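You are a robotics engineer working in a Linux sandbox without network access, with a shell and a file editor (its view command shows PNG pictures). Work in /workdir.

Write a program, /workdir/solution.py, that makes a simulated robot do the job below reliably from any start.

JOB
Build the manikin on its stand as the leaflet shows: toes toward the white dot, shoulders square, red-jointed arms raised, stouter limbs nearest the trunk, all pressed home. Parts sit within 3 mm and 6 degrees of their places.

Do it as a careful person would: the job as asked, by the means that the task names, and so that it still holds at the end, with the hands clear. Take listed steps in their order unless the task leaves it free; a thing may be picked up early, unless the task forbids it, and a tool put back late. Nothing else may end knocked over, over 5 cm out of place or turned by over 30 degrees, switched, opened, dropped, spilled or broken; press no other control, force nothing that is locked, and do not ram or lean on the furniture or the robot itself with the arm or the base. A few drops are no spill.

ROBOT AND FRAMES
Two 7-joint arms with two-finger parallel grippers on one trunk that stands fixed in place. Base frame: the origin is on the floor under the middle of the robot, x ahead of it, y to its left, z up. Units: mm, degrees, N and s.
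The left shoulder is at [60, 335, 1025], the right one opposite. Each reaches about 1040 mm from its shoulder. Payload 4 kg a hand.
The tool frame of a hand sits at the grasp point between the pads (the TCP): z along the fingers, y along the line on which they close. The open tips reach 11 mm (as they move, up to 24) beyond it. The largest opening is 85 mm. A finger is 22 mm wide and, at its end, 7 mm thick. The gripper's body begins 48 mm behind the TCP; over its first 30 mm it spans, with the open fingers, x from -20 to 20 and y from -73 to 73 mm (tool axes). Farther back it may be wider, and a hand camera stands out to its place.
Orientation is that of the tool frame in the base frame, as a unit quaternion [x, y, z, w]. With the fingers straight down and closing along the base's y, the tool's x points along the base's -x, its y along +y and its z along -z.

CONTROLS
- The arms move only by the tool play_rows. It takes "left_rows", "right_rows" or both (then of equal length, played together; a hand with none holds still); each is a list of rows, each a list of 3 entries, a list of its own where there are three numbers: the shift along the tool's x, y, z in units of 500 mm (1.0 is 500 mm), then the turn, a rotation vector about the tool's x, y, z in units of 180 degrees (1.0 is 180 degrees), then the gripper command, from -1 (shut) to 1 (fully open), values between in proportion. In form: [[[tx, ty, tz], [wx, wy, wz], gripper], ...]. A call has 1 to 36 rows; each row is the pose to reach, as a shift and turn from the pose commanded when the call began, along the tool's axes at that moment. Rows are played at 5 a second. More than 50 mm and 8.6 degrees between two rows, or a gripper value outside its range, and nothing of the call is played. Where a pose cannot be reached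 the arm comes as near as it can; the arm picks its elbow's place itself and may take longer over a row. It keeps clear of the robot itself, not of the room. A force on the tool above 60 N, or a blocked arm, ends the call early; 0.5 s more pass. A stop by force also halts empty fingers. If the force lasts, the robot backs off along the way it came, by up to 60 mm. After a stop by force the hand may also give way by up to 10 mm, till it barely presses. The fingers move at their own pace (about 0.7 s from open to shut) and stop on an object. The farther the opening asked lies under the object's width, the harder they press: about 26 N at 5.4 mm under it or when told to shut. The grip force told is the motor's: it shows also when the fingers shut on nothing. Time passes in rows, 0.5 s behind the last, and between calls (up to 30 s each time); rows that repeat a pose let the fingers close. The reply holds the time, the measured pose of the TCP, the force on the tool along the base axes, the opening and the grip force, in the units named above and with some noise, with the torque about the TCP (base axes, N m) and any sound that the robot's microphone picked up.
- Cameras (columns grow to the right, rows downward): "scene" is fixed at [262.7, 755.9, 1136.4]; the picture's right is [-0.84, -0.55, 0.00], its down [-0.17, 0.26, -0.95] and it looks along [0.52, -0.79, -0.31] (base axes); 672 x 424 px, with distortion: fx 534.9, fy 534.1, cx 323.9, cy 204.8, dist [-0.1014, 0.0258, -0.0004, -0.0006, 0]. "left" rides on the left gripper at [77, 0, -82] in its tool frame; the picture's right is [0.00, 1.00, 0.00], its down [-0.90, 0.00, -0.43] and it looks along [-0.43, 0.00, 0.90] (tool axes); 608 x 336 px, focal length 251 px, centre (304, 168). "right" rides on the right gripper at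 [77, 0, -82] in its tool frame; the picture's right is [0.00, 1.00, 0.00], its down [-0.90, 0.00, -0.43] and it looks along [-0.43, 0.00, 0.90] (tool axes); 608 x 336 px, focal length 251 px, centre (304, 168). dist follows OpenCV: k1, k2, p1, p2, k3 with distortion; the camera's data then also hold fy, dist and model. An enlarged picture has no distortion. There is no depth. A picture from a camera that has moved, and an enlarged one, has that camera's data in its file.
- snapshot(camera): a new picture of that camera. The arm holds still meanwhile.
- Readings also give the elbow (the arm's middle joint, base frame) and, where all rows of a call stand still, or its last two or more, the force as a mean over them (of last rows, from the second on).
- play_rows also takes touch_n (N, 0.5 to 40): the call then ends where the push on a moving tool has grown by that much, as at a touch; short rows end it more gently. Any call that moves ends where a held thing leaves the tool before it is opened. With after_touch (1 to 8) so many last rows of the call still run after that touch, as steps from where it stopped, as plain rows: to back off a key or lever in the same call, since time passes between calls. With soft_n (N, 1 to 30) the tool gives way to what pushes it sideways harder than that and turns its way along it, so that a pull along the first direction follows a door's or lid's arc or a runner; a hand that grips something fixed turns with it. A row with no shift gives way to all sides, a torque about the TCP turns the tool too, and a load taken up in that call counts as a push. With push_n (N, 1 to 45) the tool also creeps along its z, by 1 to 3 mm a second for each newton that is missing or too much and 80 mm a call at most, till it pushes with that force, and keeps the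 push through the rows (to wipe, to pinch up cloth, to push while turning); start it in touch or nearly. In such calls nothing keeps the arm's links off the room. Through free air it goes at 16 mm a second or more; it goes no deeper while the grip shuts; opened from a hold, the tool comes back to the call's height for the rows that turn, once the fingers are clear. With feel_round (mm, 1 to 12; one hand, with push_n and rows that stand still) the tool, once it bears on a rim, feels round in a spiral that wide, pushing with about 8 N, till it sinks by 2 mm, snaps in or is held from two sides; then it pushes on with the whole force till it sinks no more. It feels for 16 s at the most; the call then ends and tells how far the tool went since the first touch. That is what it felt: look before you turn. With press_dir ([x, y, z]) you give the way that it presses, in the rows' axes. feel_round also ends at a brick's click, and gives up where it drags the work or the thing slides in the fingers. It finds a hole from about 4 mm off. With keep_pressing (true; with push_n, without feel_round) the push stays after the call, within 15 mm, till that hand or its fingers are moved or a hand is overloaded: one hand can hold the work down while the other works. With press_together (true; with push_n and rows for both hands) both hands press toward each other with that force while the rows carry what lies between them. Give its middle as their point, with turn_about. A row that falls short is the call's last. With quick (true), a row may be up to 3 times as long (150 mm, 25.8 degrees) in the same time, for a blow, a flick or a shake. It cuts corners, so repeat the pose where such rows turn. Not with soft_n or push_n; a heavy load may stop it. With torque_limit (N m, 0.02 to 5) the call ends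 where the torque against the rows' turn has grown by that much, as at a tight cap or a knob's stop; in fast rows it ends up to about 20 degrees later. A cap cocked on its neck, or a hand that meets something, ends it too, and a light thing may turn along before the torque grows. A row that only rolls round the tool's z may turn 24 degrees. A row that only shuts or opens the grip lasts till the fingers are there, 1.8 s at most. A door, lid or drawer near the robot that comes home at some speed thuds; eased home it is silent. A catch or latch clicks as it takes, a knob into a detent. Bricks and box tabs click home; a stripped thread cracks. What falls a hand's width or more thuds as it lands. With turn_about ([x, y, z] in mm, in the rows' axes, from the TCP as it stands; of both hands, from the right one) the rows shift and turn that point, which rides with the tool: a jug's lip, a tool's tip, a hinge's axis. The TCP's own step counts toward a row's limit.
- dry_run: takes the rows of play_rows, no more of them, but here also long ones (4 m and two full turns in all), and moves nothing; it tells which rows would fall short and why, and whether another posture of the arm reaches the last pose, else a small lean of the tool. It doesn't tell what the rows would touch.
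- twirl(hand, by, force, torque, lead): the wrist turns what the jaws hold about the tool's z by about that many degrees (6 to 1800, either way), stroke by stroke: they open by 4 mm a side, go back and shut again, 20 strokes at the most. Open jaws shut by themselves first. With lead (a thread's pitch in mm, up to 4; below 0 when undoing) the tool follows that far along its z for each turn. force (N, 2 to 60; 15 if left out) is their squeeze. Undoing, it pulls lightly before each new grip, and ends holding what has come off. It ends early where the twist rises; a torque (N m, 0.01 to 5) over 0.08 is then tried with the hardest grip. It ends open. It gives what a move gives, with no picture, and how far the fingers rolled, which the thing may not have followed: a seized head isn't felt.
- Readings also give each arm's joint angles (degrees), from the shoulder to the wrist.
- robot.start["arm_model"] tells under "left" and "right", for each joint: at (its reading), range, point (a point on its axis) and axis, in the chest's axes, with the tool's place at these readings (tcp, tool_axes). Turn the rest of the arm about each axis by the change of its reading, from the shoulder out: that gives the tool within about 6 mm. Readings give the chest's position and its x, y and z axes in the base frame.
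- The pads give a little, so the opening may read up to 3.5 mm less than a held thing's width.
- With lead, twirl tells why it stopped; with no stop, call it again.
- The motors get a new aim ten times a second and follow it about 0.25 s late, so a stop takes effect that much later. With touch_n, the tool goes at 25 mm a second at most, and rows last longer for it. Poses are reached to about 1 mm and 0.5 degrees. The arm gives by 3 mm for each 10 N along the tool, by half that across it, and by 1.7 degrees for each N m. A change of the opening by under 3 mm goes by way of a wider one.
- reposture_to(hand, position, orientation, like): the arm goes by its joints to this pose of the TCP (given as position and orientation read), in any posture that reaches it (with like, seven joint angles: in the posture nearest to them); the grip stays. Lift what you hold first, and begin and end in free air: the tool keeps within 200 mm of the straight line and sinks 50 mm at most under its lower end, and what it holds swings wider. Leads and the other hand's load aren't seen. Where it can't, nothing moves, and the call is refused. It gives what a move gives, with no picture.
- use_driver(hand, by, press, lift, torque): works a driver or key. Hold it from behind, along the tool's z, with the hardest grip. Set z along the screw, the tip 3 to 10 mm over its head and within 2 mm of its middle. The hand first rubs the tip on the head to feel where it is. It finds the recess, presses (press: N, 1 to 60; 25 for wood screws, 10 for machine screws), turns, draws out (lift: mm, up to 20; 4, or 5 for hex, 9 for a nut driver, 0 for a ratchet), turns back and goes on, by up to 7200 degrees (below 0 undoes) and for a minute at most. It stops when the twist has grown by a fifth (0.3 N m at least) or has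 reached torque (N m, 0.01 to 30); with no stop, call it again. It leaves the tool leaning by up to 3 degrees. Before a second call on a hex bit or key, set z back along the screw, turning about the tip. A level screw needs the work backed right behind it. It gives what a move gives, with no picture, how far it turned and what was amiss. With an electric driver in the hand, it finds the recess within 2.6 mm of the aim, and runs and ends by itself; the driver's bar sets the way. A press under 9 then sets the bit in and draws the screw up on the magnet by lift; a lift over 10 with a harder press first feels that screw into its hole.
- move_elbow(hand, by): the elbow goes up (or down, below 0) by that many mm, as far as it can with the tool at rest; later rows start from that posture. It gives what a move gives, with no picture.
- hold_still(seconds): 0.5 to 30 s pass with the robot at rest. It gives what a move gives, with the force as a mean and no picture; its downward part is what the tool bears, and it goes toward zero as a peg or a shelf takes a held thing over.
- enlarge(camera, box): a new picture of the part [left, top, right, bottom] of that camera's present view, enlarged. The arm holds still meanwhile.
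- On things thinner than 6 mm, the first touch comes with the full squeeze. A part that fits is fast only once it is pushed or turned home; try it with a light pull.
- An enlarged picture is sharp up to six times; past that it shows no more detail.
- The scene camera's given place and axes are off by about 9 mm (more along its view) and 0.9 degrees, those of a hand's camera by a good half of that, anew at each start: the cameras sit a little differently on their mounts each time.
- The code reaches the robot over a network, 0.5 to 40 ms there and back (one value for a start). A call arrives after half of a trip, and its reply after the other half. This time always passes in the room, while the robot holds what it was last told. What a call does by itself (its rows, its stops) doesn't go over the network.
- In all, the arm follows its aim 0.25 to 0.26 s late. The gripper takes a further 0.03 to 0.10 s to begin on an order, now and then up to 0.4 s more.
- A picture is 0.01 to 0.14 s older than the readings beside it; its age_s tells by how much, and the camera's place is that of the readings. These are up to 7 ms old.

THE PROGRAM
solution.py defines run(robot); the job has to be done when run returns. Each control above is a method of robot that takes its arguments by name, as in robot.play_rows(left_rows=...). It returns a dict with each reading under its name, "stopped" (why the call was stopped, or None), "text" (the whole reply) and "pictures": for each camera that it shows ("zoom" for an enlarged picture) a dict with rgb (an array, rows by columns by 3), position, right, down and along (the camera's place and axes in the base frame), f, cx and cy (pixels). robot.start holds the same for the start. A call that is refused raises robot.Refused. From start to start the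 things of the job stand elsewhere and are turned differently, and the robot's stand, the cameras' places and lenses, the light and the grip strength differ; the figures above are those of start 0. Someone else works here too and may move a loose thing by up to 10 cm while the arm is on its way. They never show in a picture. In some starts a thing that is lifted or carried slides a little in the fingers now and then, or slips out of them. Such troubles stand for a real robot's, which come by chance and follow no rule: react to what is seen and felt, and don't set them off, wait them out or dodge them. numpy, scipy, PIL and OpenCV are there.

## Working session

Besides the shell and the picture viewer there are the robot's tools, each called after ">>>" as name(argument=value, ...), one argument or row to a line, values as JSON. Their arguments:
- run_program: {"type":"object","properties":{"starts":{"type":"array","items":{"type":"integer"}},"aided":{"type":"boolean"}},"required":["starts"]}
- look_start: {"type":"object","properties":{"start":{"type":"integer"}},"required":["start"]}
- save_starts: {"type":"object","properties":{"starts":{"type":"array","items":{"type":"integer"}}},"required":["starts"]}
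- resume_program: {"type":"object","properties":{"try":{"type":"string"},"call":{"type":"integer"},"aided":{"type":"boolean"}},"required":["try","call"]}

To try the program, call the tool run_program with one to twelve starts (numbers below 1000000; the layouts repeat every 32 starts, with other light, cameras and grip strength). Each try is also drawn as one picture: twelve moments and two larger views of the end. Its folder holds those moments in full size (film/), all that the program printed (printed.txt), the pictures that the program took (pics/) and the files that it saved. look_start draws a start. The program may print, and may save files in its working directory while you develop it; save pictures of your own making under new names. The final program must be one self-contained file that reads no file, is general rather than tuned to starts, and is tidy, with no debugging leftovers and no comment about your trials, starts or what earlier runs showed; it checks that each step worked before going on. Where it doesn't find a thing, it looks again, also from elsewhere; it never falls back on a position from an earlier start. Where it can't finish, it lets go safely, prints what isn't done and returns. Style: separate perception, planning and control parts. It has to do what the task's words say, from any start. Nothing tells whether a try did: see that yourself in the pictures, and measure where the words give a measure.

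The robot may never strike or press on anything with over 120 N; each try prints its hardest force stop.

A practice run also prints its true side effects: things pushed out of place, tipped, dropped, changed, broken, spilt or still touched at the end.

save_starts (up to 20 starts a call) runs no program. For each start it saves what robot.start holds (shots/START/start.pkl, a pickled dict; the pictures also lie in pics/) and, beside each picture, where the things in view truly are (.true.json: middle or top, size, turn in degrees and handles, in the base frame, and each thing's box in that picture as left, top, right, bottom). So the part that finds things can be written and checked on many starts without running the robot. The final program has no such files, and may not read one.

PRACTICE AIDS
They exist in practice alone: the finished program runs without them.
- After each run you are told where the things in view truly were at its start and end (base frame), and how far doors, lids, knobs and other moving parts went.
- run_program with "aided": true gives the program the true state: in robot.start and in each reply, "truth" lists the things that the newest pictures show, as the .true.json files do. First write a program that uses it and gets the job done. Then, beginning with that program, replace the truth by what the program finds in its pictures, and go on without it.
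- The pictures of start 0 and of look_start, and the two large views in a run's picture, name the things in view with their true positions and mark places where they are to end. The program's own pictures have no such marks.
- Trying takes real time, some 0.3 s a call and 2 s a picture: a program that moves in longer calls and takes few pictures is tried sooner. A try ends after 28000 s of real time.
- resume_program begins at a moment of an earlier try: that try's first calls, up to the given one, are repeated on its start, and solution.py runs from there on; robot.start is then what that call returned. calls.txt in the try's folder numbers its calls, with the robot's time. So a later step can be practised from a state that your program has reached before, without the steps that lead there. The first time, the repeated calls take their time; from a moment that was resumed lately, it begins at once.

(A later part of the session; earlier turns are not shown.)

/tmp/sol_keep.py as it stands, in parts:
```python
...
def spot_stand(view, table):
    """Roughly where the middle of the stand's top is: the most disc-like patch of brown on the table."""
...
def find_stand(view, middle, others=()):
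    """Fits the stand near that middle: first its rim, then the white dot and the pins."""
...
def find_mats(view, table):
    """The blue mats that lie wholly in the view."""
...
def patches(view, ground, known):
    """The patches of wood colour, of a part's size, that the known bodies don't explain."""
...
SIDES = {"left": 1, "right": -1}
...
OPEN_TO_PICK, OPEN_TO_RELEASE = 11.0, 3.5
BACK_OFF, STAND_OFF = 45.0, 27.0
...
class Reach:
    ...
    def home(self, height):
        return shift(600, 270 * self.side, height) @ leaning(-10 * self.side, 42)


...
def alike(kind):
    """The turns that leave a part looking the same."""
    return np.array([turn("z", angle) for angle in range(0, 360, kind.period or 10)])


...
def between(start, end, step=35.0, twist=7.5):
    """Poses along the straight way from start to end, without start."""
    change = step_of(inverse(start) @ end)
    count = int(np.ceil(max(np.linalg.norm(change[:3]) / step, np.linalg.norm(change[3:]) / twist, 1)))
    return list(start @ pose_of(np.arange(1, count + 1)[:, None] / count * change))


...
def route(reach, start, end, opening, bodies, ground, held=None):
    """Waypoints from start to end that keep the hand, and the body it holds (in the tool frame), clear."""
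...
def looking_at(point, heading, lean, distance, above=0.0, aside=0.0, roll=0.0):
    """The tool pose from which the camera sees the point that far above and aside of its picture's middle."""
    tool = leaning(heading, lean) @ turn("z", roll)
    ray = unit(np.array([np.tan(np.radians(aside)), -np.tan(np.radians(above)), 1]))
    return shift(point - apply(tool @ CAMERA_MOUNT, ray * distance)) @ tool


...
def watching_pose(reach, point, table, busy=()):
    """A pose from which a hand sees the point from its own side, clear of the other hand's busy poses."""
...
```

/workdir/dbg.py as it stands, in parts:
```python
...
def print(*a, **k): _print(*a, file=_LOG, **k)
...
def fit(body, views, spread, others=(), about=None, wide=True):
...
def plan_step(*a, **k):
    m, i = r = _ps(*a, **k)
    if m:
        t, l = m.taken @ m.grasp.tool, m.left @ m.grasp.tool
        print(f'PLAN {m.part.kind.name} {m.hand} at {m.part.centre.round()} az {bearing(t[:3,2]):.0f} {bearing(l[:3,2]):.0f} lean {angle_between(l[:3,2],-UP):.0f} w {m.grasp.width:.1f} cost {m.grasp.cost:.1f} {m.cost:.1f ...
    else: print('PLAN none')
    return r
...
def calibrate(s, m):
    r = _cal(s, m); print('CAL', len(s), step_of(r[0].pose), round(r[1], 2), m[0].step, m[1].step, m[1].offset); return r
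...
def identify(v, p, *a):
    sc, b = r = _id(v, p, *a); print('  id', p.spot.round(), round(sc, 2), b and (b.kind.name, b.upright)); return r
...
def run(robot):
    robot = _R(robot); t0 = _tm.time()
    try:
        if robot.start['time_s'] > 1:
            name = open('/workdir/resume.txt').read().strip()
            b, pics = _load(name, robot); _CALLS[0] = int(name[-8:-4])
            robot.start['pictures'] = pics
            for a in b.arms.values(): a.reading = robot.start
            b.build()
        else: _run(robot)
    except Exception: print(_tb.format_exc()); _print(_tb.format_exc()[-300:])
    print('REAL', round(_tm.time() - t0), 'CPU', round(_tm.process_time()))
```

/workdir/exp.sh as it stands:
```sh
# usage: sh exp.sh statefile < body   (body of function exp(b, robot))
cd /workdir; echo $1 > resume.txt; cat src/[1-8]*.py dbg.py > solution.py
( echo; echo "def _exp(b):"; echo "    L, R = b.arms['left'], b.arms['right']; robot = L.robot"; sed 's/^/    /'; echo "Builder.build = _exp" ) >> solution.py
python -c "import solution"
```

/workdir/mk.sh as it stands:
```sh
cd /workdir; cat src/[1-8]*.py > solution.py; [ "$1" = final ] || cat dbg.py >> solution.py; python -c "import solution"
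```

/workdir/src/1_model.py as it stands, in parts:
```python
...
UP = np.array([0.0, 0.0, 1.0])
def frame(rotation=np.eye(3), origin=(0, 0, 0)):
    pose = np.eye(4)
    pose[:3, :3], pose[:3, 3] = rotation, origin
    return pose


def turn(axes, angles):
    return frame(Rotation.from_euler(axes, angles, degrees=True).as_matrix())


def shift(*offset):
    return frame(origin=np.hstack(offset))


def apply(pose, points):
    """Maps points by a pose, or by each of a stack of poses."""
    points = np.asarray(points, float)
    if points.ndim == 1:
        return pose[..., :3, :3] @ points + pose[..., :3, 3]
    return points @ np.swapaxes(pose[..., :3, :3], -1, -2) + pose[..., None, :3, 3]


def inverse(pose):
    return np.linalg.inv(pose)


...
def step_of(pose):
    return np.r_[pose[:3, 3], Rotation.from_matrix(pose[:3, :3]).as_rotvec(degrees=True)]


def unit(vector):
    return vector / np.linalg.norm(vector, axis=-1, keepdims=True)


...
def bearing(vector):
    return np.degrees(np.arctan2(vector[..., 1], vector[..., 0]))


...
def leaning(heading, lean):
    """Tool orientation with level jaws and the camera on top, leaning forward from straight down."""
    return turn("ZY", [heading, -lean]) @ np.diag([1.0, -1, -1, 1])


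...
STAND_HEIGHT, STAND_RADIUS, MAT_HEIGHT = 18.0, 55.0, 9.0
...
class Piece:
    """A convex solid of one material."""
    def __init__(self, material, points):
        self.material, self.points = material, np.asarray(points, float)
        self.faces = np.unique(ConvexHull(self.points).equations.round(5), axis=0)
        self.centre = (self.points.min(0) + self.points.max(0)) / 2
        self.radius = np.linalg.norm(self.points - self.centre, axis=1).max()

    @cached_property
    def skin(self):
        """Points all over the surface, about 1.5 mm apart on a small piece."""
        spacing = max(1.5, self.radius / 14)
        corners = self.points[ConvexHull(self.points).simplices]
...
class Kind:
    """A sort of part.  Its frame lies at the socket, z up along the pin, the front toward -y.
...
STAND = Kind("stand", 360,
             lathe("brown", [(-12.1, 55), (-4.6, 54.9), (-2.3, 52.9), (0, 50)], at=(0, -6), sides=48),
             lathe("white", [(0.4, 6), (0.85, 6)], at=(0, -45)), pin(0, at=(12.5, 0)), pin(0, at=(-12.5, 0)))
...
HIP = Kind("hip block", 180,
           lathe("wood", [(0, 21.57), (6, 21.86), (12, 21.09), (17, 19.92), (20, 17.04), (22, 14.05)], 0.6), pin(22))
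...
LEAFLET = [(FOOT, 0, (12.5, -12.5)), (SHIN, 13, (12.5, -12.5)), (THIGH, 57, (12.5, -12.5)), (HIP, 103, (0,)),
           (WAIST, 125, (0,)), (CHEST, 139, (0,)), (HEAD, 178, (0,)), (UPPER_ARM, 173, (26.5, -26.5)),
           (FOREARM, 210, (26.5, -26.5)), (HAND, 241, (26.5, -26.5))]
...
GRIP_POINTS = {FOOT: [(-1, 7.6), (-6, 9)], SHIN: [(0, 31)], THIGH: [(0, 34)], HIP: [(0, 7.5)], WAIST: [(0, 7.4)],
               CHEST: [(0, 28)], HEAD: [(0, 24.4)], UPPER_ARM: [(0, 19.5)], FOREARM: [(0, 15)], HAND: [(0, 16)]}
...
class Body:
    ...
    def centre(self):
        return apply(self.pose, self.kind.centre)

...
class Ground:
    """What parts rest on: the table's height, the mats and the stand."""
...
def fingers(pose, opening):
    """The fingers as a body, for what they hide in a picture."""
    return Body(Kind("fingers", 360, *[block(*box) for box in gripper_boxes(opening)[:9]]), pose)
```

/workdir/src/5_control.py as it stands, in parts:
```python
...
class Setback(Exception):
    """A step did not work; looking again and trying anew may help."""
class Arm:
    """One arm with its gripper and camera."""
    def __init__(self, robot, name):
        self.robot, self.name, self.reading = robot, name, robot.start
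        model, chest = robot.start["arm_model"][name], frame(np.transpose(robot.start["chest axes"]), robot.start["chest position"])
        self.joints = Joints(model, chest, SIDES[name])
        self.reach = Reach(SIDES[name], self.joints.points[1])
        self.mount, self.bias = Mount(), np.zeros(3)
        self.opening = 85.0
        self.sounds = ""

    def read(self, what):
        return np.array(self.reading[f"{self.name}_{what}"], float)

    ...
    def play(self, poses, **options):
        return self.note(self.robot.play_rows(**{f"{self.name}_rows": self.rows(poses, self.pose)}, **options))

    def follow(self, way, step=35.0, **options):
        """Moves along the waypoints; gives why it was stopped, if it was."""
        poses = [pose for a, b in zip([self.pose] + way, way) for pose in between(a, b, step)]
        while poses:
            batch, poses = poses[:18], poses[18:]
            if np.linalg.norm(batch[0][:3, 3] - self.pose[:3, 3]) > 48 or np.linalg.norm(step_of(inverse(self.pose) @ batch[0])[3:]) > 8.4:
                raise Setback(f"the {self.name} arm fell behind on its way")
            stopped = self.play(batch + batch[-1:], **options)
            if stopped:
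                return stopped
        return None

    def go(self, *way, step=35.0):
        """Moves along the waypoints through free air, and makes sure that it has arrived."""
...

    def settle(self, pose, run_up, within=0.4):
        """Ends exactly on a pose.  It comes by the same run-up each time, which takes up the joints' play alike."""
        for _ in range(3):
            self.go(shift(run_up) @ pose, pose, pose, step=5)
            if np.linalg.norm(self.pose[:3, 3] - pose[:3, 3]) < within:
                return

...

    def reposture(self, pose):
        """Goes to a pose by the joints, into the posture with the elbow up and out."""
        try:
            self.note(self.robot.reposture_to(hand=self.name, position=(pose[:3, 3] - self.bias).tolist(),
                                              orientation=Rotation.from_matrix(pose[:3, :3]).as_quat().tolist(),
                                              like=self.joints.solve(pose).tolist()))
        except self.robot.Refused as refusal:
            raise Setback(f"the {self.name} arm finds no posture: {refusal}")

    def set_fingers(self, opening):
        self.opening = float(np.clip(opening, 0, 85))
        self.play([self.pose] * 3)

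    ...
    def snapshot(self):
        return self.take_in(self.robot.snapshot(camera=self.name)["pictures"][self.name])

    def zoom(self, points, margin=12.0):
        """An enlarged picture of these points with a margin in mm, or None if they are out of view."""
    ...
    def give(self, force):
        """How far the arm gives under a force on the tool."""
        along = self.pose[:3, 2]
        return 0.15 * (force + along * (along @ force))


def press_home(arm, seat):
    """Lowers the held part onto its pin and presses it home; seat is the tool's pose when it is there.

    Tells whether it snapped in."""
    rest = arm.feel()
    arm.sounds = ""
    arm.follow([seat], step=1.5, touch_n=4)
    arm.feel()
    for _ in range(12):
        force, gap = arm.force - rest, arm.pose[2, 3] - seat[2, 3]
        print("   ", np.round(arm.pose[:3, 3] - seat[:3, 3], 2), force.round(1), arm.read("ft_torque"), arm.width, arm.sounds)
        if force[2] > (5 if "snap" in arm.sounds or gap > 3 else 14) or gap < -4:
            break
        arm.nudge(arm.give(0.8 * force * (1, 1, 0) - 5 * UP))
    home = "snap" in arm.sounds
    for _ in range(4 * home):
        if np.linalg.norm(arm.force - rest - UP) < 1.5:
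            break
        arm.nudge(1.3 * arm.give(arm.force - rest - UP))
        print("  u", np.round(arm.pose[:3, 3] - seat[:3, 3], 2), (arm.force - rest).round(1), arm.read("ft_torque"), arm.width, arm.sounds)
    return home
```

```bash
cd /workdir && python - <<'E'
p='src/5_control.py'; s=open(p).read()
a=s.index("    def settle(self"); b=s.index("    def reposture(self")
s=s[:a]+'''    def settle(self, *way, within=0.45):
        """Ends exactly on the last waypoint.  Each try comes from the same side, to take up the joints' play alike."""
        pose = way[-1]
        run_up = shift(5 * unit(way[-2][:3, 3] - pose[:3, 3])) @ pose
        for way in (way[:-1], (), ()):
            self.go(*way, run_up, pose, step=15)
            if np.linalg.norm(self.pose[:3, 3] - pose[:3, 3]) < within:
                return

    def nudge(self, offset):
        """A short shift in the base frame, from the pose last commanded."""
        poses = between(self.pose, shift(offset) @ self.pose, 1.5)
        self.play(poses + poses[-1:] * 2)

'''+s[b:]
s=s.replace('''        self.opening = 85.0
''','''        self.opening, self.held = 85.0, None
''')
a=s.index("def press_home")
s=s[:a]+'''def press_home(arm, seat):
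    """Lowers the held part onto its pin and presses till it snaps in; seat is the tool's pose when it is there."""
    rest = arm.force
    arm.sounds = ""
    arm.follow([shift(-UP) @ seat], step=1.5, touch_n=4)
    for _ in range(8):
        arm.nudge(arm.give(0.8 * (arm.force - rest) * (1, 1, 0)) * (1, 1, 0) - 1.5 * UP)
        force, gap = arm.force - rest, arm.pose[2, 3] - seat[2, 3]
        print("   ", np.round(arm.pose[:3, 3] - seat[:3, 3], 2), force.round(1), arm.read("ft_torque"), arm.width, arm.sounds)
        if "snap" in arm.sounds or force[2] > (4 if gap > 4 else 12) or gap < -4:
            break
    if "snap" not in arm.sounds:
        return False
    arm.nudge(arm.give(force * (1, 1, 0)) * (1, 1, 0) + min(0.5 * force[2], 2.5) * UP)
    print("  u", np.round(arm.pose[:3, 3] - seat[:3, 3], 2), (arm.force - rest).round(1), arm.read("ft_torque"), arm.width, arm.sounds)
    return True


'''
s=s.replace("stopped = self.play(batch + batch[-1:], **options)","stopped = self.play(batch + batch[-1:] * (1 if poses else 2), **options)")
open(p,'w').write(s)

p='src/1_model.py'; s=open(p).read()
s=s.replace('''        self.radius = np.linalg.norm(self.points - self.centre, axis=1).max()

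    @cached_property
    def skin(self):
        return np.concatenate''','''        self.radius = np.linalg.norm(self.points - self.centre, axis=1).max()
        self.pins = [np.r_[piece.centre[:2], piece.points[:, 2].min()] for piece in pieces if piece.material == "steel"]

    @cached_property
    def skin(self):
        return np.concatenate''')
open(p,'w').write(s)
E
cat > src/6_job.py <<'E'
# ============================================================================= job

# Heading, lean, distance, the stand's angles above and aside in the picture, and roll, for the left hand.
CALIBRATION_VIEWS = [(-26, 40, 290, 0, 0, 0), (-20, 62, 260, 0, 0, 0), (-50, 45, 220, -5, 0, 0), (-26, 45, 230, 0, 0, 45),
                     (-26, 45, 230, 0, 0, -45), (10, 36, 200, -5, 0, 0), (-25, 50, 300, 13, 34, 0)]


class Builder:
    """Knows what stands where, and builds the figure step by step."""

    def __init__(self, robot):
        self.arms = {name: Arm(robot, name) for name in SIDES}
        self.reaches = {name: arm.reach for name, arm in self.arms.items()}
        self.ground = None
        self.loose = []
        self.placed = {}

    @property
    def figure(self):
        return [self.ground.stand, *self.placed.values()]

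    @property
    def bodies(self):
        return self.figure + self.loose

    @property
    def hands(self):
        return [fingers(arm.pose, arm.width) for arm in self.arms.values()]

    def other(self, arm):
        return next(other for other in self.arms.values() if other is not arm)

    def travel(self, arm, pose):
        opening = arm.width if arm.held else arm.opening
        arm.go(*route(arm.reach, arm.pose, pose, opening, self.bodies, self.ground, arm.held))

    # ----- getting to know the table

    def survey_pose(self, arm, table):
        return shift(540, 300 * arm.reach.side, table + 160) @ leaning(-10 * arm.reach.side, 52)

    def set_up(self):
        table = 740.0
        wide, sightings, middle = [], [], None
        for arm in self.arms.values():
            arm.reposture(self.survey_pose(arm, table))
        for arm in self.arms.values():
            side = arm.reach.side
            wide.append(arm.snapshot())
            middle = spot_stand(wide[-1], table) if middle is None else middle
            for heading, lean, distance, above, aside, roll in CALIBRATION_VIEWS:
                arm.go(looking_at(middle, heading * side, lean, distance, above, aside * side, roll))
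                view = arm.zoom(middle + 55 * np.array([[1, 0, 0], [-1, 0, 0], [0, 1, 0], [0, -1, 0]]), 22)
                found = find_stand(view, middle, self.hands)
                if found.good:
                    sightings.append((view, found.body))
            arm.go(self.survey_pose(arm, table))
        stand, misfit = calibrate(sightings, [arm.mount for arm in self.arms.values()])
        table = stand.pose[2, 3] - STAND_HEIGHT
        self.ground = Ground(table, stand)
        for view in wide:
            self.ground.mats += [mat for mat in find_mats(view, table)
                                 if all(np.linalg.norm(mat.centre - known.centre) > 100 for known in self.ground.mats)]
        for arm in self.arms.values():
            self.scan(arm)

    def scan(self, arm):
        """Adds the parts that the arm sees from where it is and that aren't known yet."""
        hands = self.hands
        wide = arm.snapshot()
        spots = [patch.spot for patch in patches(wide, self.ground, self.bodies + hands)
                 if 560 < patch.spot[0] < 900 and -30 < patch.spot[1] * arm.reach.side < 560]
        while spots:
            first = min(spots, key=lambda spot: abs(spot[1]))
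            group = [spot for spot in spots if abs(spot[0] - first[0]) < 50 and abs(spot[1] - first[1]) < 130]
            spots = [spot for spot in spots if not any(spot is member for member in group)]
            view = arm.zoom(group, 42)
            for patch in patches(view, self.ground, self.bodies + hands) if view else ():
                if patch.whole and min(np.linalg.norm(patch.spot - spot) for spot in group) < 20:
                    score, body = identify(view, patch, self.ground, self.bodies + hands)
                    if score > 1.5:
                        self.loose.append(body)

    def find_figure(self):
        """Makes sure where the stand is, with what is built on it."""
        stand = self.ground.stand
        whole = Body(Kind("figure", 360, *[Piece(piece.material, apply(inverse(stand.pose) @ body.pose, piece.points))
                                           for body in self.figure for piece in body.kind.pieces]), stand.pose)
        for looking in (None, *self.arms.values()):
            if looking:
                middle = spot_stand(looking.snapshot(), self.ground.table)
                view = middle is not None and looking.zoom(middle, 80)
                if not view:
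                    continue
                pose = find_stand(view, middle, self.hands).body.pose
                whole.pose = shift(*pose[:2, 3], stand.pose[2, 3]) @ turn("z", bearing(pose[:3, 0]))
            views = [arm.zoom(apply(whole.pose, whole.kind.points)) for arm in self.arms.values()]
            found = fit(whole, [view for view in views if view], [2, 2, 0, 0, 0, 2], self.hands)
            if found.good:
                change = found.body.pose @ inverse(stand.pose)
                for body in self.figure:
                    body.pose = change @ body.pose
                return
        raise Setback("the stand is not to be seen")

    def survey(self):
        """Looks at everything anew."""
        for arm in self.arms.values():
            self.travel(arm, self.survey_pose(arm, self.ground.table))
        self.find_figure()
        self.loose = []
        for arm in self.arms.values():
            self.scan(arm)

    # ----- one part

    def bearers(self, across, height):
        """The pins that hold the part at this seat, each with the body that it belongs to."""
        planned = apply(self.ground.stand.pose, (across, 0, height))
        pins = [(apply(body.pose, base), body) for body in self.figure for base in body.kind.pins]
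        return [(base, body) for base, body in pins if abs(base[2] - planned[2]) < 4 and np.linalg.norm(base - planned) < 17]

    def seat(self, across, height):
        """Where a part belongs: square to the stand, on the pins that bear it."""
        return frame(self.ground.stand.pose[:3, :3], np.mean([base for base, _ in self.bearers(across, height)], 0))

    def watch(self, watcher, point, busy):
        watcher.opening = 20
        self.travel(watcher, watching_pose(watcher.reach, point, self.ground.table, busy))

    def pick(self, arm, move):
        part, grasp, pose = move.part, move.grasp, move.taken
        others = [body for body in self.bodies if body is not part]
        arm.opening = grasp.width + OPEN_TO_PICK
        for back_off in (110, BACK_OFF):
            self.travel(arm, pose @ grasp.tool @ shift(0, 0, -back_off))
            view = arm.zoom(apply(pose, part.kind.points))
            found = fit(Body(part.kind, pose), [view], [2, 2, 0.1, 0, 0, 3 * (part.kind.period > 0)], others + self.hands)
            if not found.good:
                raise Setback(f"the {part.kind.name} is not where it was")
            pose = found.body.pose
        tool = pose @ grasp.tool
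        arm.settle(tool @ shift(0, 0, -BACK_OFF + 10), tool, within=0.6)
        arm.set_fingers(0)
        self.loose.remove(part)
        arm.held = Body(part.kind, inverse(arm.pose) @ pose)
        if abs(arm.width - grasp.width + 1.5) > 3:
            raise Setback(f"the fingers missed the {part.kind.name}")
        arm.go(shift(25 * UP) @ arm.pose, step=10)

    def see_held(self, arm, views):
        """Measures how the part lies in the fingers."""
        kind, pose = arm.held.kind, arm.pose @ arm.held.pose
        jaws, axis = arm.pose[:3, 1], pose[:3, 2]
        axes = np.column_stack([unit(np.cross(jaws, axis)), jaws, np.cross(unit(np.cross(jaws, axis)), jaws)])
        about = frame(axes, apply(pose, (0, *GRIP_POINTS[kind][0])))
        spin = kind.period > 0
        fits = []
        for spread in ([1.5, 0.6, 1.5, 0.7, 3, 2 * spin], [4, 1, 4, 1.5, 12, 6 * spin]):
            fits.append(fit(Body(kind, pose), views, spread, self.figure + self.hands, about))
            if min(fits[-1].support, default=0) > 0.8:
                break
        found = max(fits, key=lambda found: sum(found.support))
        if not found.good:
            raise Setback(f"the {kind.name} is not seen in the fingers")
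        arm.held = Body(kind, inverse(arm.pose) @ found.body.pose)

    def see_bearers(self, across, height, views, held):
        for body in {body for _, body in self.bearers(across, height)}:
            others = [other for other in self.figure if other is not body] + self.hands + [held]
            found = fit(body, views, [0.7, 0.7, 0.2, 0.1, 0.1, 0], others, wide=body.kind is not STAND)
            if not found.good:
                raise Setback("the figure is not where it was")
            body.pose = found.body.pose

    def mount(self, arm, move, across, height):
        watcher, kind = self.other(arm), arm.held.kind
        spin = frame((inverse(self.seat(across, height)) @ move.left)[:3, :3])
        lift = (20 if kind is HIP else 13) * UP

        def tool_at_seat():
            return self.seat(across, height) @ spin @ inverse(arm.held.pose)

        back = -unit(tool_at_seat()[:3, 2] * (1, 1, 0))
        seat = self.seat(across, height)[:3, 3]
        near_seat = [seat - 25 * UP, seat + 10 * UP]
        self.travel(arm, shift(lift + 110 * back + 30 * UP) @ tool_at_seat())
        self.see_bearers(across, height, [watcher.zoom(near_seat, 25)], Body(kind, arm.pose @ arm.held.pose))
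        for _ in range(3):
            self.travel(arm, shift(lift + STAND_OFF * back) @ tool_at_seat())
            points = np.vstack([apply(arm.pose @ arm.held.pose, kind.points), *near_seat])
            views = [arm.zoom(points), watcher.zoom(points)]
            self.see_held(arm, views)
            self.see_bearers(across, height, views, Body(kind, arm.pose @ arm.held.pose))
            tool = tool_at_seat()
            arm.settle(shift(lift + 1.5 * UP) @ tool, shift(lift - 3.5 * UP) @ tool)
            if press_home(arm, tool):
                break
            arm.go(shift(lift) @ tool, step=5)
        else:
            raise Setback(f"the {kind.name} does not snap in")
        part = Body(kind, arm.pose @ arm.held.pose)
        arm.set_fingers(arm.width + OPEN_TO_RELEASE)
        arm.held = None
        self.placed[across, height] = part
        arm.go(*[arm.pose @ shift(0, 0, -back_off) for back_off in (3, 8, 16, 30, 60)])
        points = apply(part.pose, kind.points)
        found = fit(part, [arm.zoom(points), watcher.zoom(points)], [1, 1, 1, 1, 1, 2 * (kind.period > 0)], self.figure[:-1] + self.hands)
        part.pose = found.body.pose
        print("  DEV", kind.name, step_of(inverse(self.ground.stand.pose @ shift(across, 0, height) @ spin) @ part.pose))

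    def open_step(self):
        """The leaflet's first step that isn't done, with its empty seats."""
        for kind, height, places in LEAFLET:
            places = [across for across in places if (across, height) not in self.placed]
            if places:
                return kind, height, places
        return None

    def add_part(self, kind, height, places):
        parts = [body for body in self.loose if body.kind is kind]
        move, index = plan_step(self.reaches, parts, [self.seat(x, height) for x in places], self.bodies, self.ground)
        if move is None:
            raise Setback(f"no {kind.name} can be taken")
        arm = self.arms[move.hand]
        taking, leaving = move.taken @ move.grasp.tool, move.left @ move.grasp.tool
        busy = [taking, taking @ shift(0, 0, -110), leaving, leaving @ shift(0, 0, -110)]
        self.watch(self.other(arm), move.left[:3, 3] + 15 * UP, busy)
        self.pick(arm, move)
        self.mount(arm, move, places[index], height)

    def build(self):
        if self.ground is None:
            self.set_up()
        setbacks = 0
        while self.open_step():
            try:
                self.add_part(*self.open_step())
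            except Setback as setback:
                print("SETBACK", setback)
                setbacks += 1
                for arm in self.arms.values():
                    if arm.held and arm.width < 3:
                        arm.held = None
                if setbacks > 3:
                    break
                self.survey()
                if any(arm.held for arm in self.arms.values()):
                    break
        for arm in self.arms.values():
            self.travel(arm, arm.reach.home(self.ground.table + 260))


def run(robot):
    Builder(robot).build()
E
sed -i "s/    except Exception: print(_tb.format_exc()); _print(_tb.format_exc()\[-300:\])/    except Exception: print(_tb.format_exc()); _print(_tb.format_exc()[-150:])/" dbg.py
sh mk.sh
(for i in $(seq 1 40); do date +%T; ls runs | tail -6 | tr '\n' ' '; uptime; sleep 60; done > /tmp/mon.txt 2>&1 &)
```

```text
(no output)
```

>>> run_program(
  starts=[0,1,2,3],
)

```text
start 0: the program ran to its end; ended at 391 s after 253 calls; force stops 0; side effects: mk hips is still touched; picture: runs/014_start0/film.png
truly, at the start (base frame, mm): manikin stand middle [765.0, -31.0, 753.0], turned -111.0 degrees; manikin hip block middle [745.0, 263.0, 764.0], turned -82.0 degrees; manikin foot middle [665.0, 202.0, 759.0], turned -82.0 degrees; manikin shin middle [757.0, 174.0, 775.0], turned -82.0 degrees; manikin thigh middle [733.0, 353.0, 779.0], turned -82.0 degrees; manikin foot middle [692.0, -207.0, 759.0], turned -95.0 degrees; manikin shin middle [778.0, -224.0, 775.0], turned -95.0 degrees; manikin thigh middle [762.0, -404.0, 779.0], turned -95.0 degrees; manikin waist ball middle [659.0, 302.0, 760.0], turned -82.0 degrees; manikin chest middle [770.0, -314.0,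 772.0], turned -95.0 degrees; manikin head middle [686.0, -357.0, 767.0], turned -95.0 degrees; manikin upper arm middle [679.0, 154.0, 771.0], turned -82.0 degrees; manikin forearm middle [652.0, 352.0, 768.0], turned -82.0 degrees; manikin hand middle [665.0, 253.0, 762.0], turned -82.0 degrees; manikin upper arm middle [691.0, -307.0, 771.0], turned -95.0 degrees; manikin forearm middle [682.0, -407.0, 768.0], turned -95.0 degrees
truly, at the end (base frame, mm): manikin stand middle [765.0, -31.0, 753.0], turned -111.0 degrees; manikin hip block middle [605.0, 269.0, 988.0], turned -99.0 degrees; manikin foot middle [768.0, -19.0, 769.0], turned -112.0 degrees; manikin shin middle [775.0, -22.0, 797.0], turned -103.0 degrees; manikin thigh middle [775.0, -22.0, 846.0], turned -113.0 degrees; manikin foot middle [759.0, -42.0, 769.0], turned -111.0 degrees; manikin shin middle [766.0, -45.0, 797.0], turned -46.0 degrees; manikin thigh middle [766.0, -45.0, 846.0], turned -16.0 degrees; manikin waist ball middle [659.0, 302.0, 760.0], turned -82.0 degrees; manikin chest middle [770.0, -314.0, 772.0], turned -95.0 degrees; manikin head middle [686.0, -357.0, 767.0], turned -95.0 degrees; manikin upper arm middle [679.0, 154.0, 771.0], turned -82.0 degrees; manikin forearm middle [652.0, 352.0, 768.0], turned -82.0 degrees; manikin hand middle [665.0, 253.0, 762.0], turned -82.0 degrees; manikin upper arm middle [691.0, -307.0, 771.0], turned -95.0 degrees; manikin forearm middle [682.0, -406.0, 768.0], turned -95.0 degrees

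start 1: the program ran to its end; ended at 382 s after 249 calls; force stops 0; side effects: mk hips is still touched; picture: runs/014_start1/film.png
truly, at the start (base frame, mm): manikin stand middle [755.0, -56.0, 753.0], turned -92.0 degrees; manikin hip block middle [756.0, 286.0, 764.0], turned -81.0 degrees; manikin foot middle [678.0, 222.0, 759.0], turned -81.0 degrees; manikin shin middle [771.0, 197.0, 775.0], turned -81.0 degrees; manikin thigh middle [742.0, 375.0, 779.0], turned -81.0 degrees; manikin foot middle [671.0, -203.0, 759.0], turned -93.0 degrees; manikin shin middle [757.0, -217.0, 775.0], turned -93.0 degrees; manikin thigh middle [748.0, -397.0, 779.0], turned -93.0 degrees; manikin waist ball middle [669.0, 322.0, 760.0], turned -81.0 degrees; manikin chest middle [753.0, -307.0, 772.0], turned -93.0 degrees; manikin head middle [670.0, -353.0, 767.0], turned -93.0 degrees; manikin upper arm middle [693.0, 174.0, 771.0], turned -81.0 degrees; manikin forearm middle [661.0, 372.0, 768.0], turned -81.0 degrees; manikin hand middle [677.0, 273.0, 762.0], turned -81.0 degrees; manikin upper arm middle [673.0, -303.0, 771.0], turned -93.0 degrees; manikin forearm middle [668.0, -403.0, 768.0], turned -93.0 degrees
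truly, at the end (base frame, mm): manikin stand middle [758.0, 76.0, 753.0], turned -6.0 degrees; manikin hip block middle [608.0, 271.0, 991.0], turned -101.0 degrees; manikin foot middle [745.0, 76.0, 769.0], turned -6.0 degrees; manikin shin middle [746.0, 83.0, 797.0], turned -51.0 degrees; manikin thigh middle [746.0, 83.0, 846.0], turned -66.0 degrees; manikin foot middle [770.0, 73.0, 769.0], turned -6.0 degrees; manikin shin middle [771.0, 80.0, 797.0], turned 1.0 degrees; manikin thigh middle [771.0, 80.0, 846.0], turned 22.0 degrees; manikin waist ball middle [670.0, 322.0, 760.0], turned -81.0 degrees; manikin chest middle [753.0, -307.0, 772.0], turned -93.0 degrees; manikin head middle [670.0, -352.0, 767.0], turned -93.0 degrees; manikin upper arm middle [694.0, 174.0, 771.0], turned -81.0 degrees; manikin forearm middle [662.0, 371.0, 768.0], turned -81.0 degrees; manikin hand middle [678.0, 272.0, 762.0], turned -81.0 degrees; manikin upper arm middle [673.0, -302.0, 771.0], turned -93.0 degrees; manikin forearm middle [667.0, -402.0, 768.0], turned -93.0 degrees

start 2: the program ran to its end; ended at 383 s after 256 calls; force stops 0; side effects: mk hips is still touched; picture: runs/014_start2/film.png
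truly, at the start (base frame, mm): manikin stand middle [736.0, -30.0, 753.0], turned -79.0 degrees; manikin hip block middle [752.0, 282.0, 764.0], turned -99.0 degrees; manikin foot middle [657.0, 247.0, 759.0], turned -99.0 degrees; manikin shin middle [737.0, 193.0, 775.0], turned -99.0 degrees; manikin thigh middle [766.0, 371.0, 779.0], turned -99.0 degrees; manikin foot middle [686.0, -188.0, 759.0], turned -89.0 degrees; manikin shin middle [773.0, -196.0, 775.0], turned -89.0 degrees; manikin thigh middle [778.0, -376.0, 779.0], turned -89.0 degrees; manikin waist ball middle [681.0, 344.0, 760.0], turned -99.0 degrees; manikin chest middle [776.0, -286.0, 772.0], turned -89.0 degrees; manikin head middle [697.0, -338.0, 767.0], turned -89.0 degrees; manikin upper arm middle [656.0, 196.0, 771.0], turned -99.0 degrees; manikin forearm middle [689.0, 394.0, 768.0], turned -99.0 degrees; manikin hand middle [673.0, 295.0, 762.0], turned -99.0 degrees; manikin upper arm middle [696.0, -288.0, 771.0], turned -89.0 degrees; manikin forearm middle [698.0, -388.0, 768.0], turned -89.0 degrees
truly, at the end (base frame, mm): manikin stand middle [595.0, 140.0, 753.0], turned -127.0 degrees; manikin hip block middle [550.0, 300.0, 892.0], turned -102.0 degrees; manikin foot middle [601.0, 151.0, 769.0], turned -128.0 degrees; manikin shin middle [607.0, 147.0, 797.0], turned 154.0 degrees; manikin thigh middle [607.0, 147.0, 846.0], turned 143.0 degrees; manikin foot middle [586.0, 131.0, 769.0], turned -128.0 degrees; manikin shin middle [592.0, 127.0, 797.0], turned -128.0 degrees; manikin thigh middle [592.0, 127.0, 846.0], turned -92.0 degrees; manikin waist ball middle [687.0, 365.0, 760.0], turned -102.0 degrees; manikin chest middle [776.0, -286.0, 772.0],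 turned -89.0 degrees; manikin head middle [697.0, -338.0, 767.0], turned -89.0 degrees; manikin upper arm middle [646.0, 224.0, 772.0], turned -104.0 degrees; manikin forearm middle [699.0, 415.0, 768.0], turned -104.0 degrees; manikin hand middle [674.0, 317.0, 762.0], turned -104.0 degrees; manikin upper arm middle [696.0, -288.0, 771.0], turned -89.0 degrees; manikin forearm middle [698.0, -388.0, 768.0], turned -89.0 degrees
~~^^
  File "solution.py", line 1106, in find_figure
    raise Setback("the stand is not to be seen")
<run_path>.Setback: the stand is not to be seen

start 3: the program ran to its end; ended at 363 s after 236 calls; force stops 0; side effects: mk hips is still touched; picture: runs/014_start3/film.png
truly, at the start (base frame, mm): manikin stand middle [738.0, -55.0, 753.0], turned -90.0 degrees; manikin hip block middle [760.0, 276.0, 764.0], turned -75.0 degrees; manikin foot middle [689.0, 205.0, 759.0], turned -75.0 degrees; manikin shin middle [783.0, 189.0, 775.0], turned -75.0 degrees; manikin thigh middle [737.0, 363.0, 779.0], turned -75.0 degrees; manikin foot middle [648.0, -203.0, 759.0], turned -82.0 degrees; manikin shin middle [736.0, -200.0, 775.0], turned -82.0 degrees; manikin thigh middle [762.0, -378.0, 779.0], turned -82.0 degrees; manikin waist ball middle [670.0, 304.0, 760.0], turned -75.0 degrees; manikin chest middle [749.0, -289.0, 772.0], turned -82.0 degrees; manikin head middle [677.0, -351.0, 767.0], turned -82.0 degrees; manikin upper arm middle [708.0, 158.0, 771.0], turned -75.0 degrees; manikin forearm middle [657.0, 352.0, 768.0], turned -75.0 degrees; manikin hand middle [683.0, 255.0, 762.0], turned -75.0 degrees; manikin upper arm middle [670.0, -301.0, 771.0], turned -82.0 degrees; manikin forearm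 middle [684.0, -400.0, 768.0], turned -82.0 degrees
truly, at the end (base frame, mm): manikin stand middle [660.0, 72.0, 753.0], turned -97.0 degrees; manikin hip block middle [608.0, 269.0, 991.0], turned -100.0 degrees; manikin foot middle [660.0, 85.0, 769.0], turned -96.0 degrees; manikin shin middle [668.0, 84.0, 797.0], turned -143.0 degrees; manikin thigh middle [668.0, 84.0, 846.0], turned -162.0 degrees; manikin foot middle [657.0, 60.0, 769.0], turned -94.0 degrees; manikin shin middle [665.0, 59.0, 797.0], turned -79.0 degrees; manikin thigh middle [665.0, 59.0, 846.0], turned -68.0 degrees; manikin waist ball middle [671.0, 309.0, 760.0], turned -76.0 degrees; manikin chest middle [749.0, -290.0, 772.0], turned -82.0 degrees; manikin head middle [677.0, -351.0, 767.0], turned -82.0 degrees; manikin upper arm middle [707.0, 164.0, 771.0], turned -76.0 degrees; manikin forearm middle [659.0, 358.0, 768.0], turned -76.0 degrees; manikin hand middle [683.0, 261.0, 762.0], turned -76.0 degrees; manikin upper arm middle [670.0, -301.0, 771.0], turned -82.0 degrees; manikin forearm middle [685.0, -400.0, 768.0], turned -82.0 degrees
```

```bash
cd /workdir; head -9 /tmp/mon.txt | cut -c1-150; for s in 0 1 2 3; do echo "== $s"; grep -v "^  id\|STATE" runs/014_start$s/log.txt | cut -c1-170 | sed -n '1p;/PLAN hip/,$p' | head -24;  tail -1 runs/014_start$s/log.txt; done
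```

```text
02:30:20
008_start9 009_start0 010_start0 011_start0 012_start0 013_start0  02:30:20 up  2:09,  0 users,  load average: 0.01, 0.01, 0.00
02:31:20
008_start9 009_start0 010_start0 011_start0 012_start0 013_start0  02:31:20 up  2:10,  0 users,  load average: 0.00, 0.00, 0.00
02:32:20
012_start0 013_start0 014_start0 014_start1 014_start2 014_start3  02:32:20 up  2:11,  0 users,  load average: 0.61, 0.16, 0.05
02:33:20
012_start0 013_start0 014_start0 014_start1 014_start2 014_start3  02:33:20 up  2:12,  0 users,  load average: 1.93, 0.57, 0.20
02:34:20
== 0
CAL 14 [ 770.19  -33.64  757.87   -0.     -0.   -110.95] 0.61 [-3.61  2.82  7.06 -0.16  0.21 -0.14] [-2.43  0.96 -1.46 -0.15 -0.16 -0.61] [ 0.48 -0.68  1.02]
PLAN hip block left at [744. 263. 760.] az 8 -21 lean 45 w 43.7 cost 1.2 2.4
  fit39 pick hip block [ 0.16  0.31  0.01 -0.    0.    0.03] [0.95] at [744.09 263.29 748.92] tilt 0.0
  fit40 pick hip block [ 0.45 -0.22  0.07 -0.    0.   -0.08] [0.94] at [744.53 263.07 748.98] tilt 0.0
  fingers left 0 40.8 25.5 [-0.02 -0.07  0.17] [ -18.   67.  -51.  100.  128.   52. -112.] 315.4
  fit41 see_bearers thigh [-0.36 -0.58 -0.   -0.01  0.04  0.  ] [1.] at [764.93 -45.59 815.32] tilt 0.5
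  fit42 see_bearers thigh [-0.19  0.04  0.01 -0.01 -0.01 -0.  ] [0.95] at [773.83 -21.91 815.48] tilt 0.2
  fit43 see_held hip block [0.14 0.75 0.54 0.61 2.02 2.38] [0.72 0.71] at [742.97 -24.4  881.46] tilt 1.7
  fit44 see_held hip block [0.15 0.64 0.52 1.42 2.09 2.31] [0.74 0.73] at [742.97 -24.39 881.43] tilt 2.1
  fit45 see_bearers thigh [ 0.08  0.28  0.02 -0.    0.02  0.  ] [0.74 0.99] at [765.01 -45.3  815.34] tilt 0.5
  fit46 see_bearers thigh [-0.03 -0.04  0.   -0.   -0.02 -0.  ] [0.73 0.96] at [773.8  -21.95 815.48] tilt 0.2
   >> left 331.3 follow stopped in row 5 (left hand): the force on the tool changed by as much as was asked; the commanded pose now lies on the row's line, as far along a
    [ 0.42 -0.36 14.87] [ 0.3 -0.2 -0. ] [ 0.01 -0.02 -0.05] 40.8 
    [-0.08  0.24 12.47] [ 0.3 -0.5 -0.2] [-0.02 -0.04  0.  ] 40.8 
    [ 0.22  0.04 10.47] [ 0.6 -0.2 -0.2] [ 0.   -0.05 -0.01] 40.8 
    [0.22 0.14 9.67] [ 0.2  0.  -0.2] [0.02 0.01 0.01] 40.8 
    [0.12 0.04 8.37] [ 0.7 -0.4 -0. ] [0.   0.   0.01] 40.8 
    [ 0.32 -0.16  7.17] [ 0.5  0.  -0.1] [-0.02  0.   -0.02] 40.8 
    [ 0.32 -0.06  4.77] [ 0.6 -0.2 -0.2] [0.01 0.03 0.  ] 40.8 
    [ 0.32 -0.36  3.17] [ 0.2 -0.1  0. ] [ 0.02 -0.01  0.05] 40.8 
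  fit47 see_held hip block [ 0.    0.1   0.39 -0.04  0.09  0.32] [0.73 0.74] at [743.99 -25.06 881.94] tilt 0.5
  fit48 see_held hip block [ 0.    0.1   0.39 -0.03  0.09  0.33] [0.73 0.73] at [743.99 -25.06 881.93] tilt 0.5
  fit49 see_bearers thigh [-0.01 -0.04  0.09  0.    0.02  0.  ] [0.82 0.99] at [764.99 -45.34 815.42] tilt 0.5
  fit50 see_bearers thigh [-0.01 -0.02  0.1  -0.   -0.02 -0.  ] [0.76 0.95] at [773.8  -21.97 815.58] tilt 0.2
REAL 518 CPU 82
== 1
CAL 14 [761.63 -56.47 757.84  -0.    -0.   -92.33] 0.62 [-2.29 -1.84 -2.5  -0.33 -0.15 -0.08] [ 4.03  3.29 -6.42 -0.18  0.01  0.02] [0.55 0.59 0.86]
PLAN hip block left at [756. 286. 760.] az 9 -2 lean 45 w 43.7 cost 1.2 2.5
  fit41 pick hip block [ 0.44 -0.25  0.03 -0.    0.   -0.35] [0.96] at [756.93 285.5  748.91] tilt 0.0
  fit42 pick hip block [ 0.01  0.    0.08 -0.    0.   -0.04] [0.94] at [756.93 285.51 748.99] tilt 0.0
  fingers left 0 40.9 28.7 [0.01 0.21 0.36] [ -13.   61.  -38.   99.  125.   42. -120.] 331.0
  fit43 see_bearers thigh [-0.04  0.38  0.07 -0.01  0.01 -0.  ] [0.89] at [762.42 -43.28 815.11] tilt 0.6
  fit44 see_bearers thigh [ 0.12 -0.35  0.01 -0.03 -0.02  0.  ] [0.88] at [761.32 -69.04 815.25] tilt 0.3
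  fit45 see_held hip block [-0.21  0.9   0.26 -0.47 -2.13 -0.1 ] [0.92 1.  ] at [733.51 -57.81 881.52] tilt 2.3
  fit46 see_bearers thigh [-0.07 -0.2   0.08 -0.02 -0.01 -0.  ] [0.99 0.9 ] at [762.35 -43.49 815.18] tilt 0.6
  fit47 see_bearers thigh [-0.06 -0.06  0.04 -0.   -0.01  0.  ] [1.   0.93] at [761.26 -69.1  815.29] tilt 0.3
    [ 0.23 -0.44  0.51] [-0.6 -0.6  4.1] [ 0.05 -0.02  0.01] 40.9 
    [ 0.63 -0.34  0.31] [-0.4 -0.4  6.1] [ 0.07 -0.01  0.  ] 40.9 
    [ 0.43 -0.04  0.21] [-0.3 -0.3  7.3] [ 0.11 -0.02 -0.03] 40.9 
    [ 1.03 -0.24  0.21] [-0.3  0.2  7.8] [ 0.1  -0.03  0.01] 40.9 
    [ 0.93 -0.34  0.21] [-0.4  0.8  9. ] [ 0.14 -0.08 -0.03] 40.9 
    [ 1.43 -0.24  0.11] [-0.5  0.1 10.5] [ 0.12 -0.04  0.02] 40.9 
    [ 1.23 -0.44  0.11] [-0.5  0.4 12.2] [ 0.21 -0.12 -0.02] 40.9 
SETBACK the left arm does not reach its pose
  fit48 find_figure figure [ 0.03 -0.03  0.   -0.   -0.    0.  ] [0. 0.] at [762.07 -56.49 757.84] tilt 0.1
  fit49 find_figure figure [-0.6   0.81 -0.   -0.    0.   -0.62] [0.95 0.96] at [758.58  81.55 757.84] tilt 0.0
REAL 500 CPU 75
REAL 500 CPU 75
== 2
CAL 14 [742.41 -29.46 757.36   0.     0.   -79.22] 0.93 [ 0.26  1.09  2.15 -0.5   0.22  0.28] [-4.2  -0.42  9.33 -0.14  0.19  0.13] [ 0.85 -0.21  0.85]
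PLAN hip block left at [751. 281. 759.] az -9 11 lean 45 w 43.7 cost 1.2 2.7
  fit42 pick hip block [ 0.14 -0.04  0.    0.    0.   -0.04] [0.97] at [751.6  281.15 748.41] tilt 0.0
  fit43 pick hip block [ 0.11 -0.02  0.04  0.    0.   -0.01] [0.98] at [751.71 281.13 748.44] tilt 0.0
  fingers left 0 40.9 31.8 [0.01 0.09 0.54] [ -28.   66.  -49.  101.  136.   34. -101.] 325.4
  fit44 see_bearers thigh [-0.09 -0.07  0.03 -0.02  0.01 -0.  ] [0.82] at [745.02 -41.58 814.69] tilt 0.1
  fit45 see_bearers thigh [-0.07  0.1   0.04 -0.    0.05  0.  ] [0.84] at [740.32 -16.72 814.78] tilt 0.7
  fit46 see_held hip block [-0.35  0.77  1.11  0.08 -0.21  0.13] [0.99] at [717.33 -36.56 882.88] tilt 0.6
  fit47 see_bearers thigh [ 0.03 -0.05  0.1  -0.01 -0.   -0.  ] [1.   0.86] at [745.06 -41.63 814.79] tilt 0.1
  fit48 see_bearers thigh [ 0.03  0.05 -0.02 -0.01  0.    0.  ] [0.98 0.9 ] at [740.35 -16.68 814.77] tilt 0.6
   >> left 340.2 follow stopped in row 4 (left hand): the force on the tool changed by as much as was asked; the commanded pose now lies on the row's line, as far along a
    [ 0.45  0.07 14.55] [-0.   0.  -0.4] [-0.03 -0.01 -0.01] 40.9 
    [ 0.45 -0.23 12.25] [ 0.   0.4 -0.4] [-0.02  0.    0.01] 40.9 
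    [ 0.05 -0.03 10.95] [ 0.   0.7 -0.3] [0.   0.   0.04] 40.9 
    [ 0.25 -0.03  9.65] [-0.1  0.1 -0.5] [ 0.01  0.02 -0.01] 40.9 
    [-0.05  0.17  8.55] [ 0.2  0.  -0.6] [ 0.    0.   -0.01] 40.9 
    [0.65 0.57 7.45] [-0.4  0.1 -0.2] [-0.01 -0.02 -0.03] 40.9 
    [0.75 0.37 5.25] [-0.1 -0.3 -0. ] [0.02 0.   0.03] 40.9 
    [0.65 0.47 4.05] [-0.   0.2 -0.1] [ 0.01  0.   -0.01] 40.9 
  fit49 see_held hip block [ 0.03  0.06  0.08  0.16 -0.06 -0.06] [0.99] at [715.99 -34.01 879.06] tilt 0.5
  fit50 see_bearers thigh [ 0.03  0.21 -0.08 -0.02 -0.   -0.  ] [1.   0.88] at [745.09 -41.43 814.71] tilt 0.1
  fit51 see_bearers thigh [ 0.    0.23 -0.11 -0.03  0.02  0.  ] [1.   0.94] at [740.34 -16.46 814.66] tilt 0.6
   >> left 363.7 follow stopped in row 15 (left hand): the force on the tool changed by as much as was asked; the commanded pose now lies on the row's line, as far along 
    [-0.29 -0.89  1.63] [-0.4  0.9  3.2] [-0.01 -0.02 -0.01] 40.9 
REAL 490 CPU 70
== 3
CAL 14 [743.69 -55.14 757.96  -0.    -0.   -90.13] 0.55 [ 1.77 -2.12  7.88 -0.06 -0.02  0.3 ] [-0.97 -0.38  1.75  0.16 -0.07 -0.18] [-0.3  -1.05  1.2 ]
PLAN hip block left at [759. 274. 760.] az 14 -0 lean 45 w 43.7 cost 1.2 2.7
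  fit42 pick hip block [ 0.43  0.22  0.01 -0.    0.    0.2 ] [0.98] at [759.68 274.62 748.99] tilt 0.0
  fit43 pick hip block [ 0.09  0.52  0.09 -0.    0.   -0.03] [0.96] at [759.78 275.13 749.08] tilt 0.0
  fingers left 0 40.7 32.7 [ 0.05 -0.22  0.04] [ -10.   63.  -39.   96.  121.   48. -120.] 311.9
  fit44 see_bearers thigh [-0.63  0.13 -0.04 -0.02 -0.06 -0.  ] [0.93] at [743.25 -41.45 815.14] tilt 0.9
  fit45 see_bearers thigh [-0.1   0.2   0.06 -0.03 -0.01  0.  ] [0.91] at [743.31 -67.8  815.36] tilt 0.3
  fit46 see_held hip block [-0.11 -0.6  -0.15 -0.24 -1.06 -0.46] [0.89 1.  ] at [717.41 -53.82 881.17] tilt 1.4
  fit47 see_bearers thigh [-0.1  -0.64  0.19 -0.02 -0.03  0.  ] [1.   0.94] at [743.16 -42.1  815.33] tilt 0.9
  fit48 see_bearers thigh [ 0.09  0.25  0.04 -0.03 -0.03 -0.  ] [0.99 0.97] at [743.41 -67.57 815.4 ] tilt 0.2
    [-0.08  0.11 -0.12] [-0.3  0.3  3.1] [ 0.02 -0.01  0.01] 40.7 
    [ 0.02  0.11 -0.12] [-0.5  0.8  3.9] [ 0.05  0.01 -0.01] 40.7 
    [ 0.32  0.31 -0.32] [-0.1  0.2  5.7] [0.   0.01 0.  ] 40.7 
    [-0.08  0.31 -0.32] [0.2 0.4 6.5] [ 0.06 -0.07  0.  ] 40.7 
    [ 0.82  0.21 -0.22] [-0.5  0.9  8.5] [ 0.04 -0.06  0.01] 40.7 
    [ 0.82  0.21 -0.22] [-0.2  0.6  9.5] [ 0.06 -0.04  0.02] 40.7 
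    [ 1.12  0.11 -0.22] [-0.6  0.7 11.3] [ 0.08 -0.05  0.  ] 40.7 
    [ 0.92  0.31 -0.22] [-0.5  0.2 12.3] [ 0.1  -0.1   0.01] 40.7 
SETBACK the left arm does not reach its pose
  fit49 find_figure figure [-2.36  0.85 -0.    0.    0.    2.9 ] [0.16 0.03] at [740.91 -53.72 757.95] tilt 0.1
  fit50 find_figure figure [ 0.19  0.01  0.   -0.    0.    0.58] [0.91] at [664.7   70.62 757.95] tilt 0.0
REAL 480 CPU 75
REAL 480 CPU 75
```

```bash
cd /workdir && ls v | head -50; grep -n "hip\|STATE" runs/014_start3/log.txt | tail -8 | cut -c1-100; sed -n '205,226p' runs/014_start3/calls.txt | tr '\n' ';'
```

```text
a.png
b.png
m_chest.png
m_foot.png
m_forearm.png
m_hand.png
m_head.png
m_hip block.png
m_shin.png
m_thigh.png
m_upper arm.png
m_waist ball.png
67:STATE 122 3
82:STATE 146 4
96:STATE 171 5
110:STATE 192 6
111:PLAN hip block left at [759. 274. 760.] az 14 -0 lean 45 w 43.7 cost 1.2 2.7
112:  fit42 pick hip block [ 0.43  0.22  0.01 -0.    0.    0.2 ] [0.98] at [759.68 274.62 748.99] ti
113:  fit43 pick hip block [ 0.09  0.52  0.09 -0.    0.   -0.03] [0.96] at [759.78 275.13 749.08] ti
117:  fit46 see_held hip block [-0.11 -0.6  -0.15 -0.24 -1.06 -0.46] [0.89 1.  ] at [717.41 -53.82 8
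205 319.0 s play_rows;206 319.0 s enlarge;207 319.0 s enlarge;208 323.1 s play_rows;209 324.4 s play_rows;210 327.7 s play_rows;211 329.0 s play_rows;212 330.4 s play_rows;213 331.7 s play_rows;214 333.0 s play_rows;215 334.3 s play_rows;216 335.6 s play_rows;217 336.9 s play_rows;218 338.3 s play_rows;219 340.2 s play_rows;220 343.8 s play_rows;221 345.5 s play_rows;222 345.5 s enlarge;223 345.5 s enlarge;224 346.4 s snapshot;225 346.4 s enlarge;226 347.3 s enlarge;
```

```bash
cd /workdir && sh exp.sh /workdir/runs/014_start3/state0192.pkl <<'E'
L.opening = 0; R.opening = 20
c = np.array([743.3, -55, 865.])
def shot(n):
    ims = [a.zoom([c + (0, 0, 25), c - (0, 0, 20)]).rgb for a in (L, R)]
    cv2.imwrite(f'{n}.png', np.hstack(ims).clip(0, 255).astype(np.uint8)[..., ::-1])
L.snapshot(); R.snapshot()
shot('a')
for i in range(14):
    L.nudge(L.give(0.8 * L.force * (1, 1, 0)) * (1, 1, 0) - 1.5 * UP)
    print(L.pose[:3, 3], L.force, L.read('ft_torque'), L.sounds)
    if L.sounds or L.force[2] > 32: break
shot('b')
while L.force[2] > 2.5:
    L.nudge(L.give(0.8 * L.force * (1, 1, 0)) * (1, 1, 0) + min(0.5 * L.force[2], 4) * UP)
    print('u', L.pose[:3, 3], L.force, L.read('ft_torque'), L.sounds)
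L.set_fingers(50)
L.go(*[L.pose @ shift(0, 0, -k) for k in (3, 8, 16, 30, 60)])
shot('c')
v = R.zoom([[880, -100, 760], [960, 100, 900], [880, 100, 760], [960, -100, 900]], 30); cv2.imwrite('leaf.png', v.rgb.clip(0, 255).astype(np.uint8)[..., ::-1])
E
```

```text
(no output)
```

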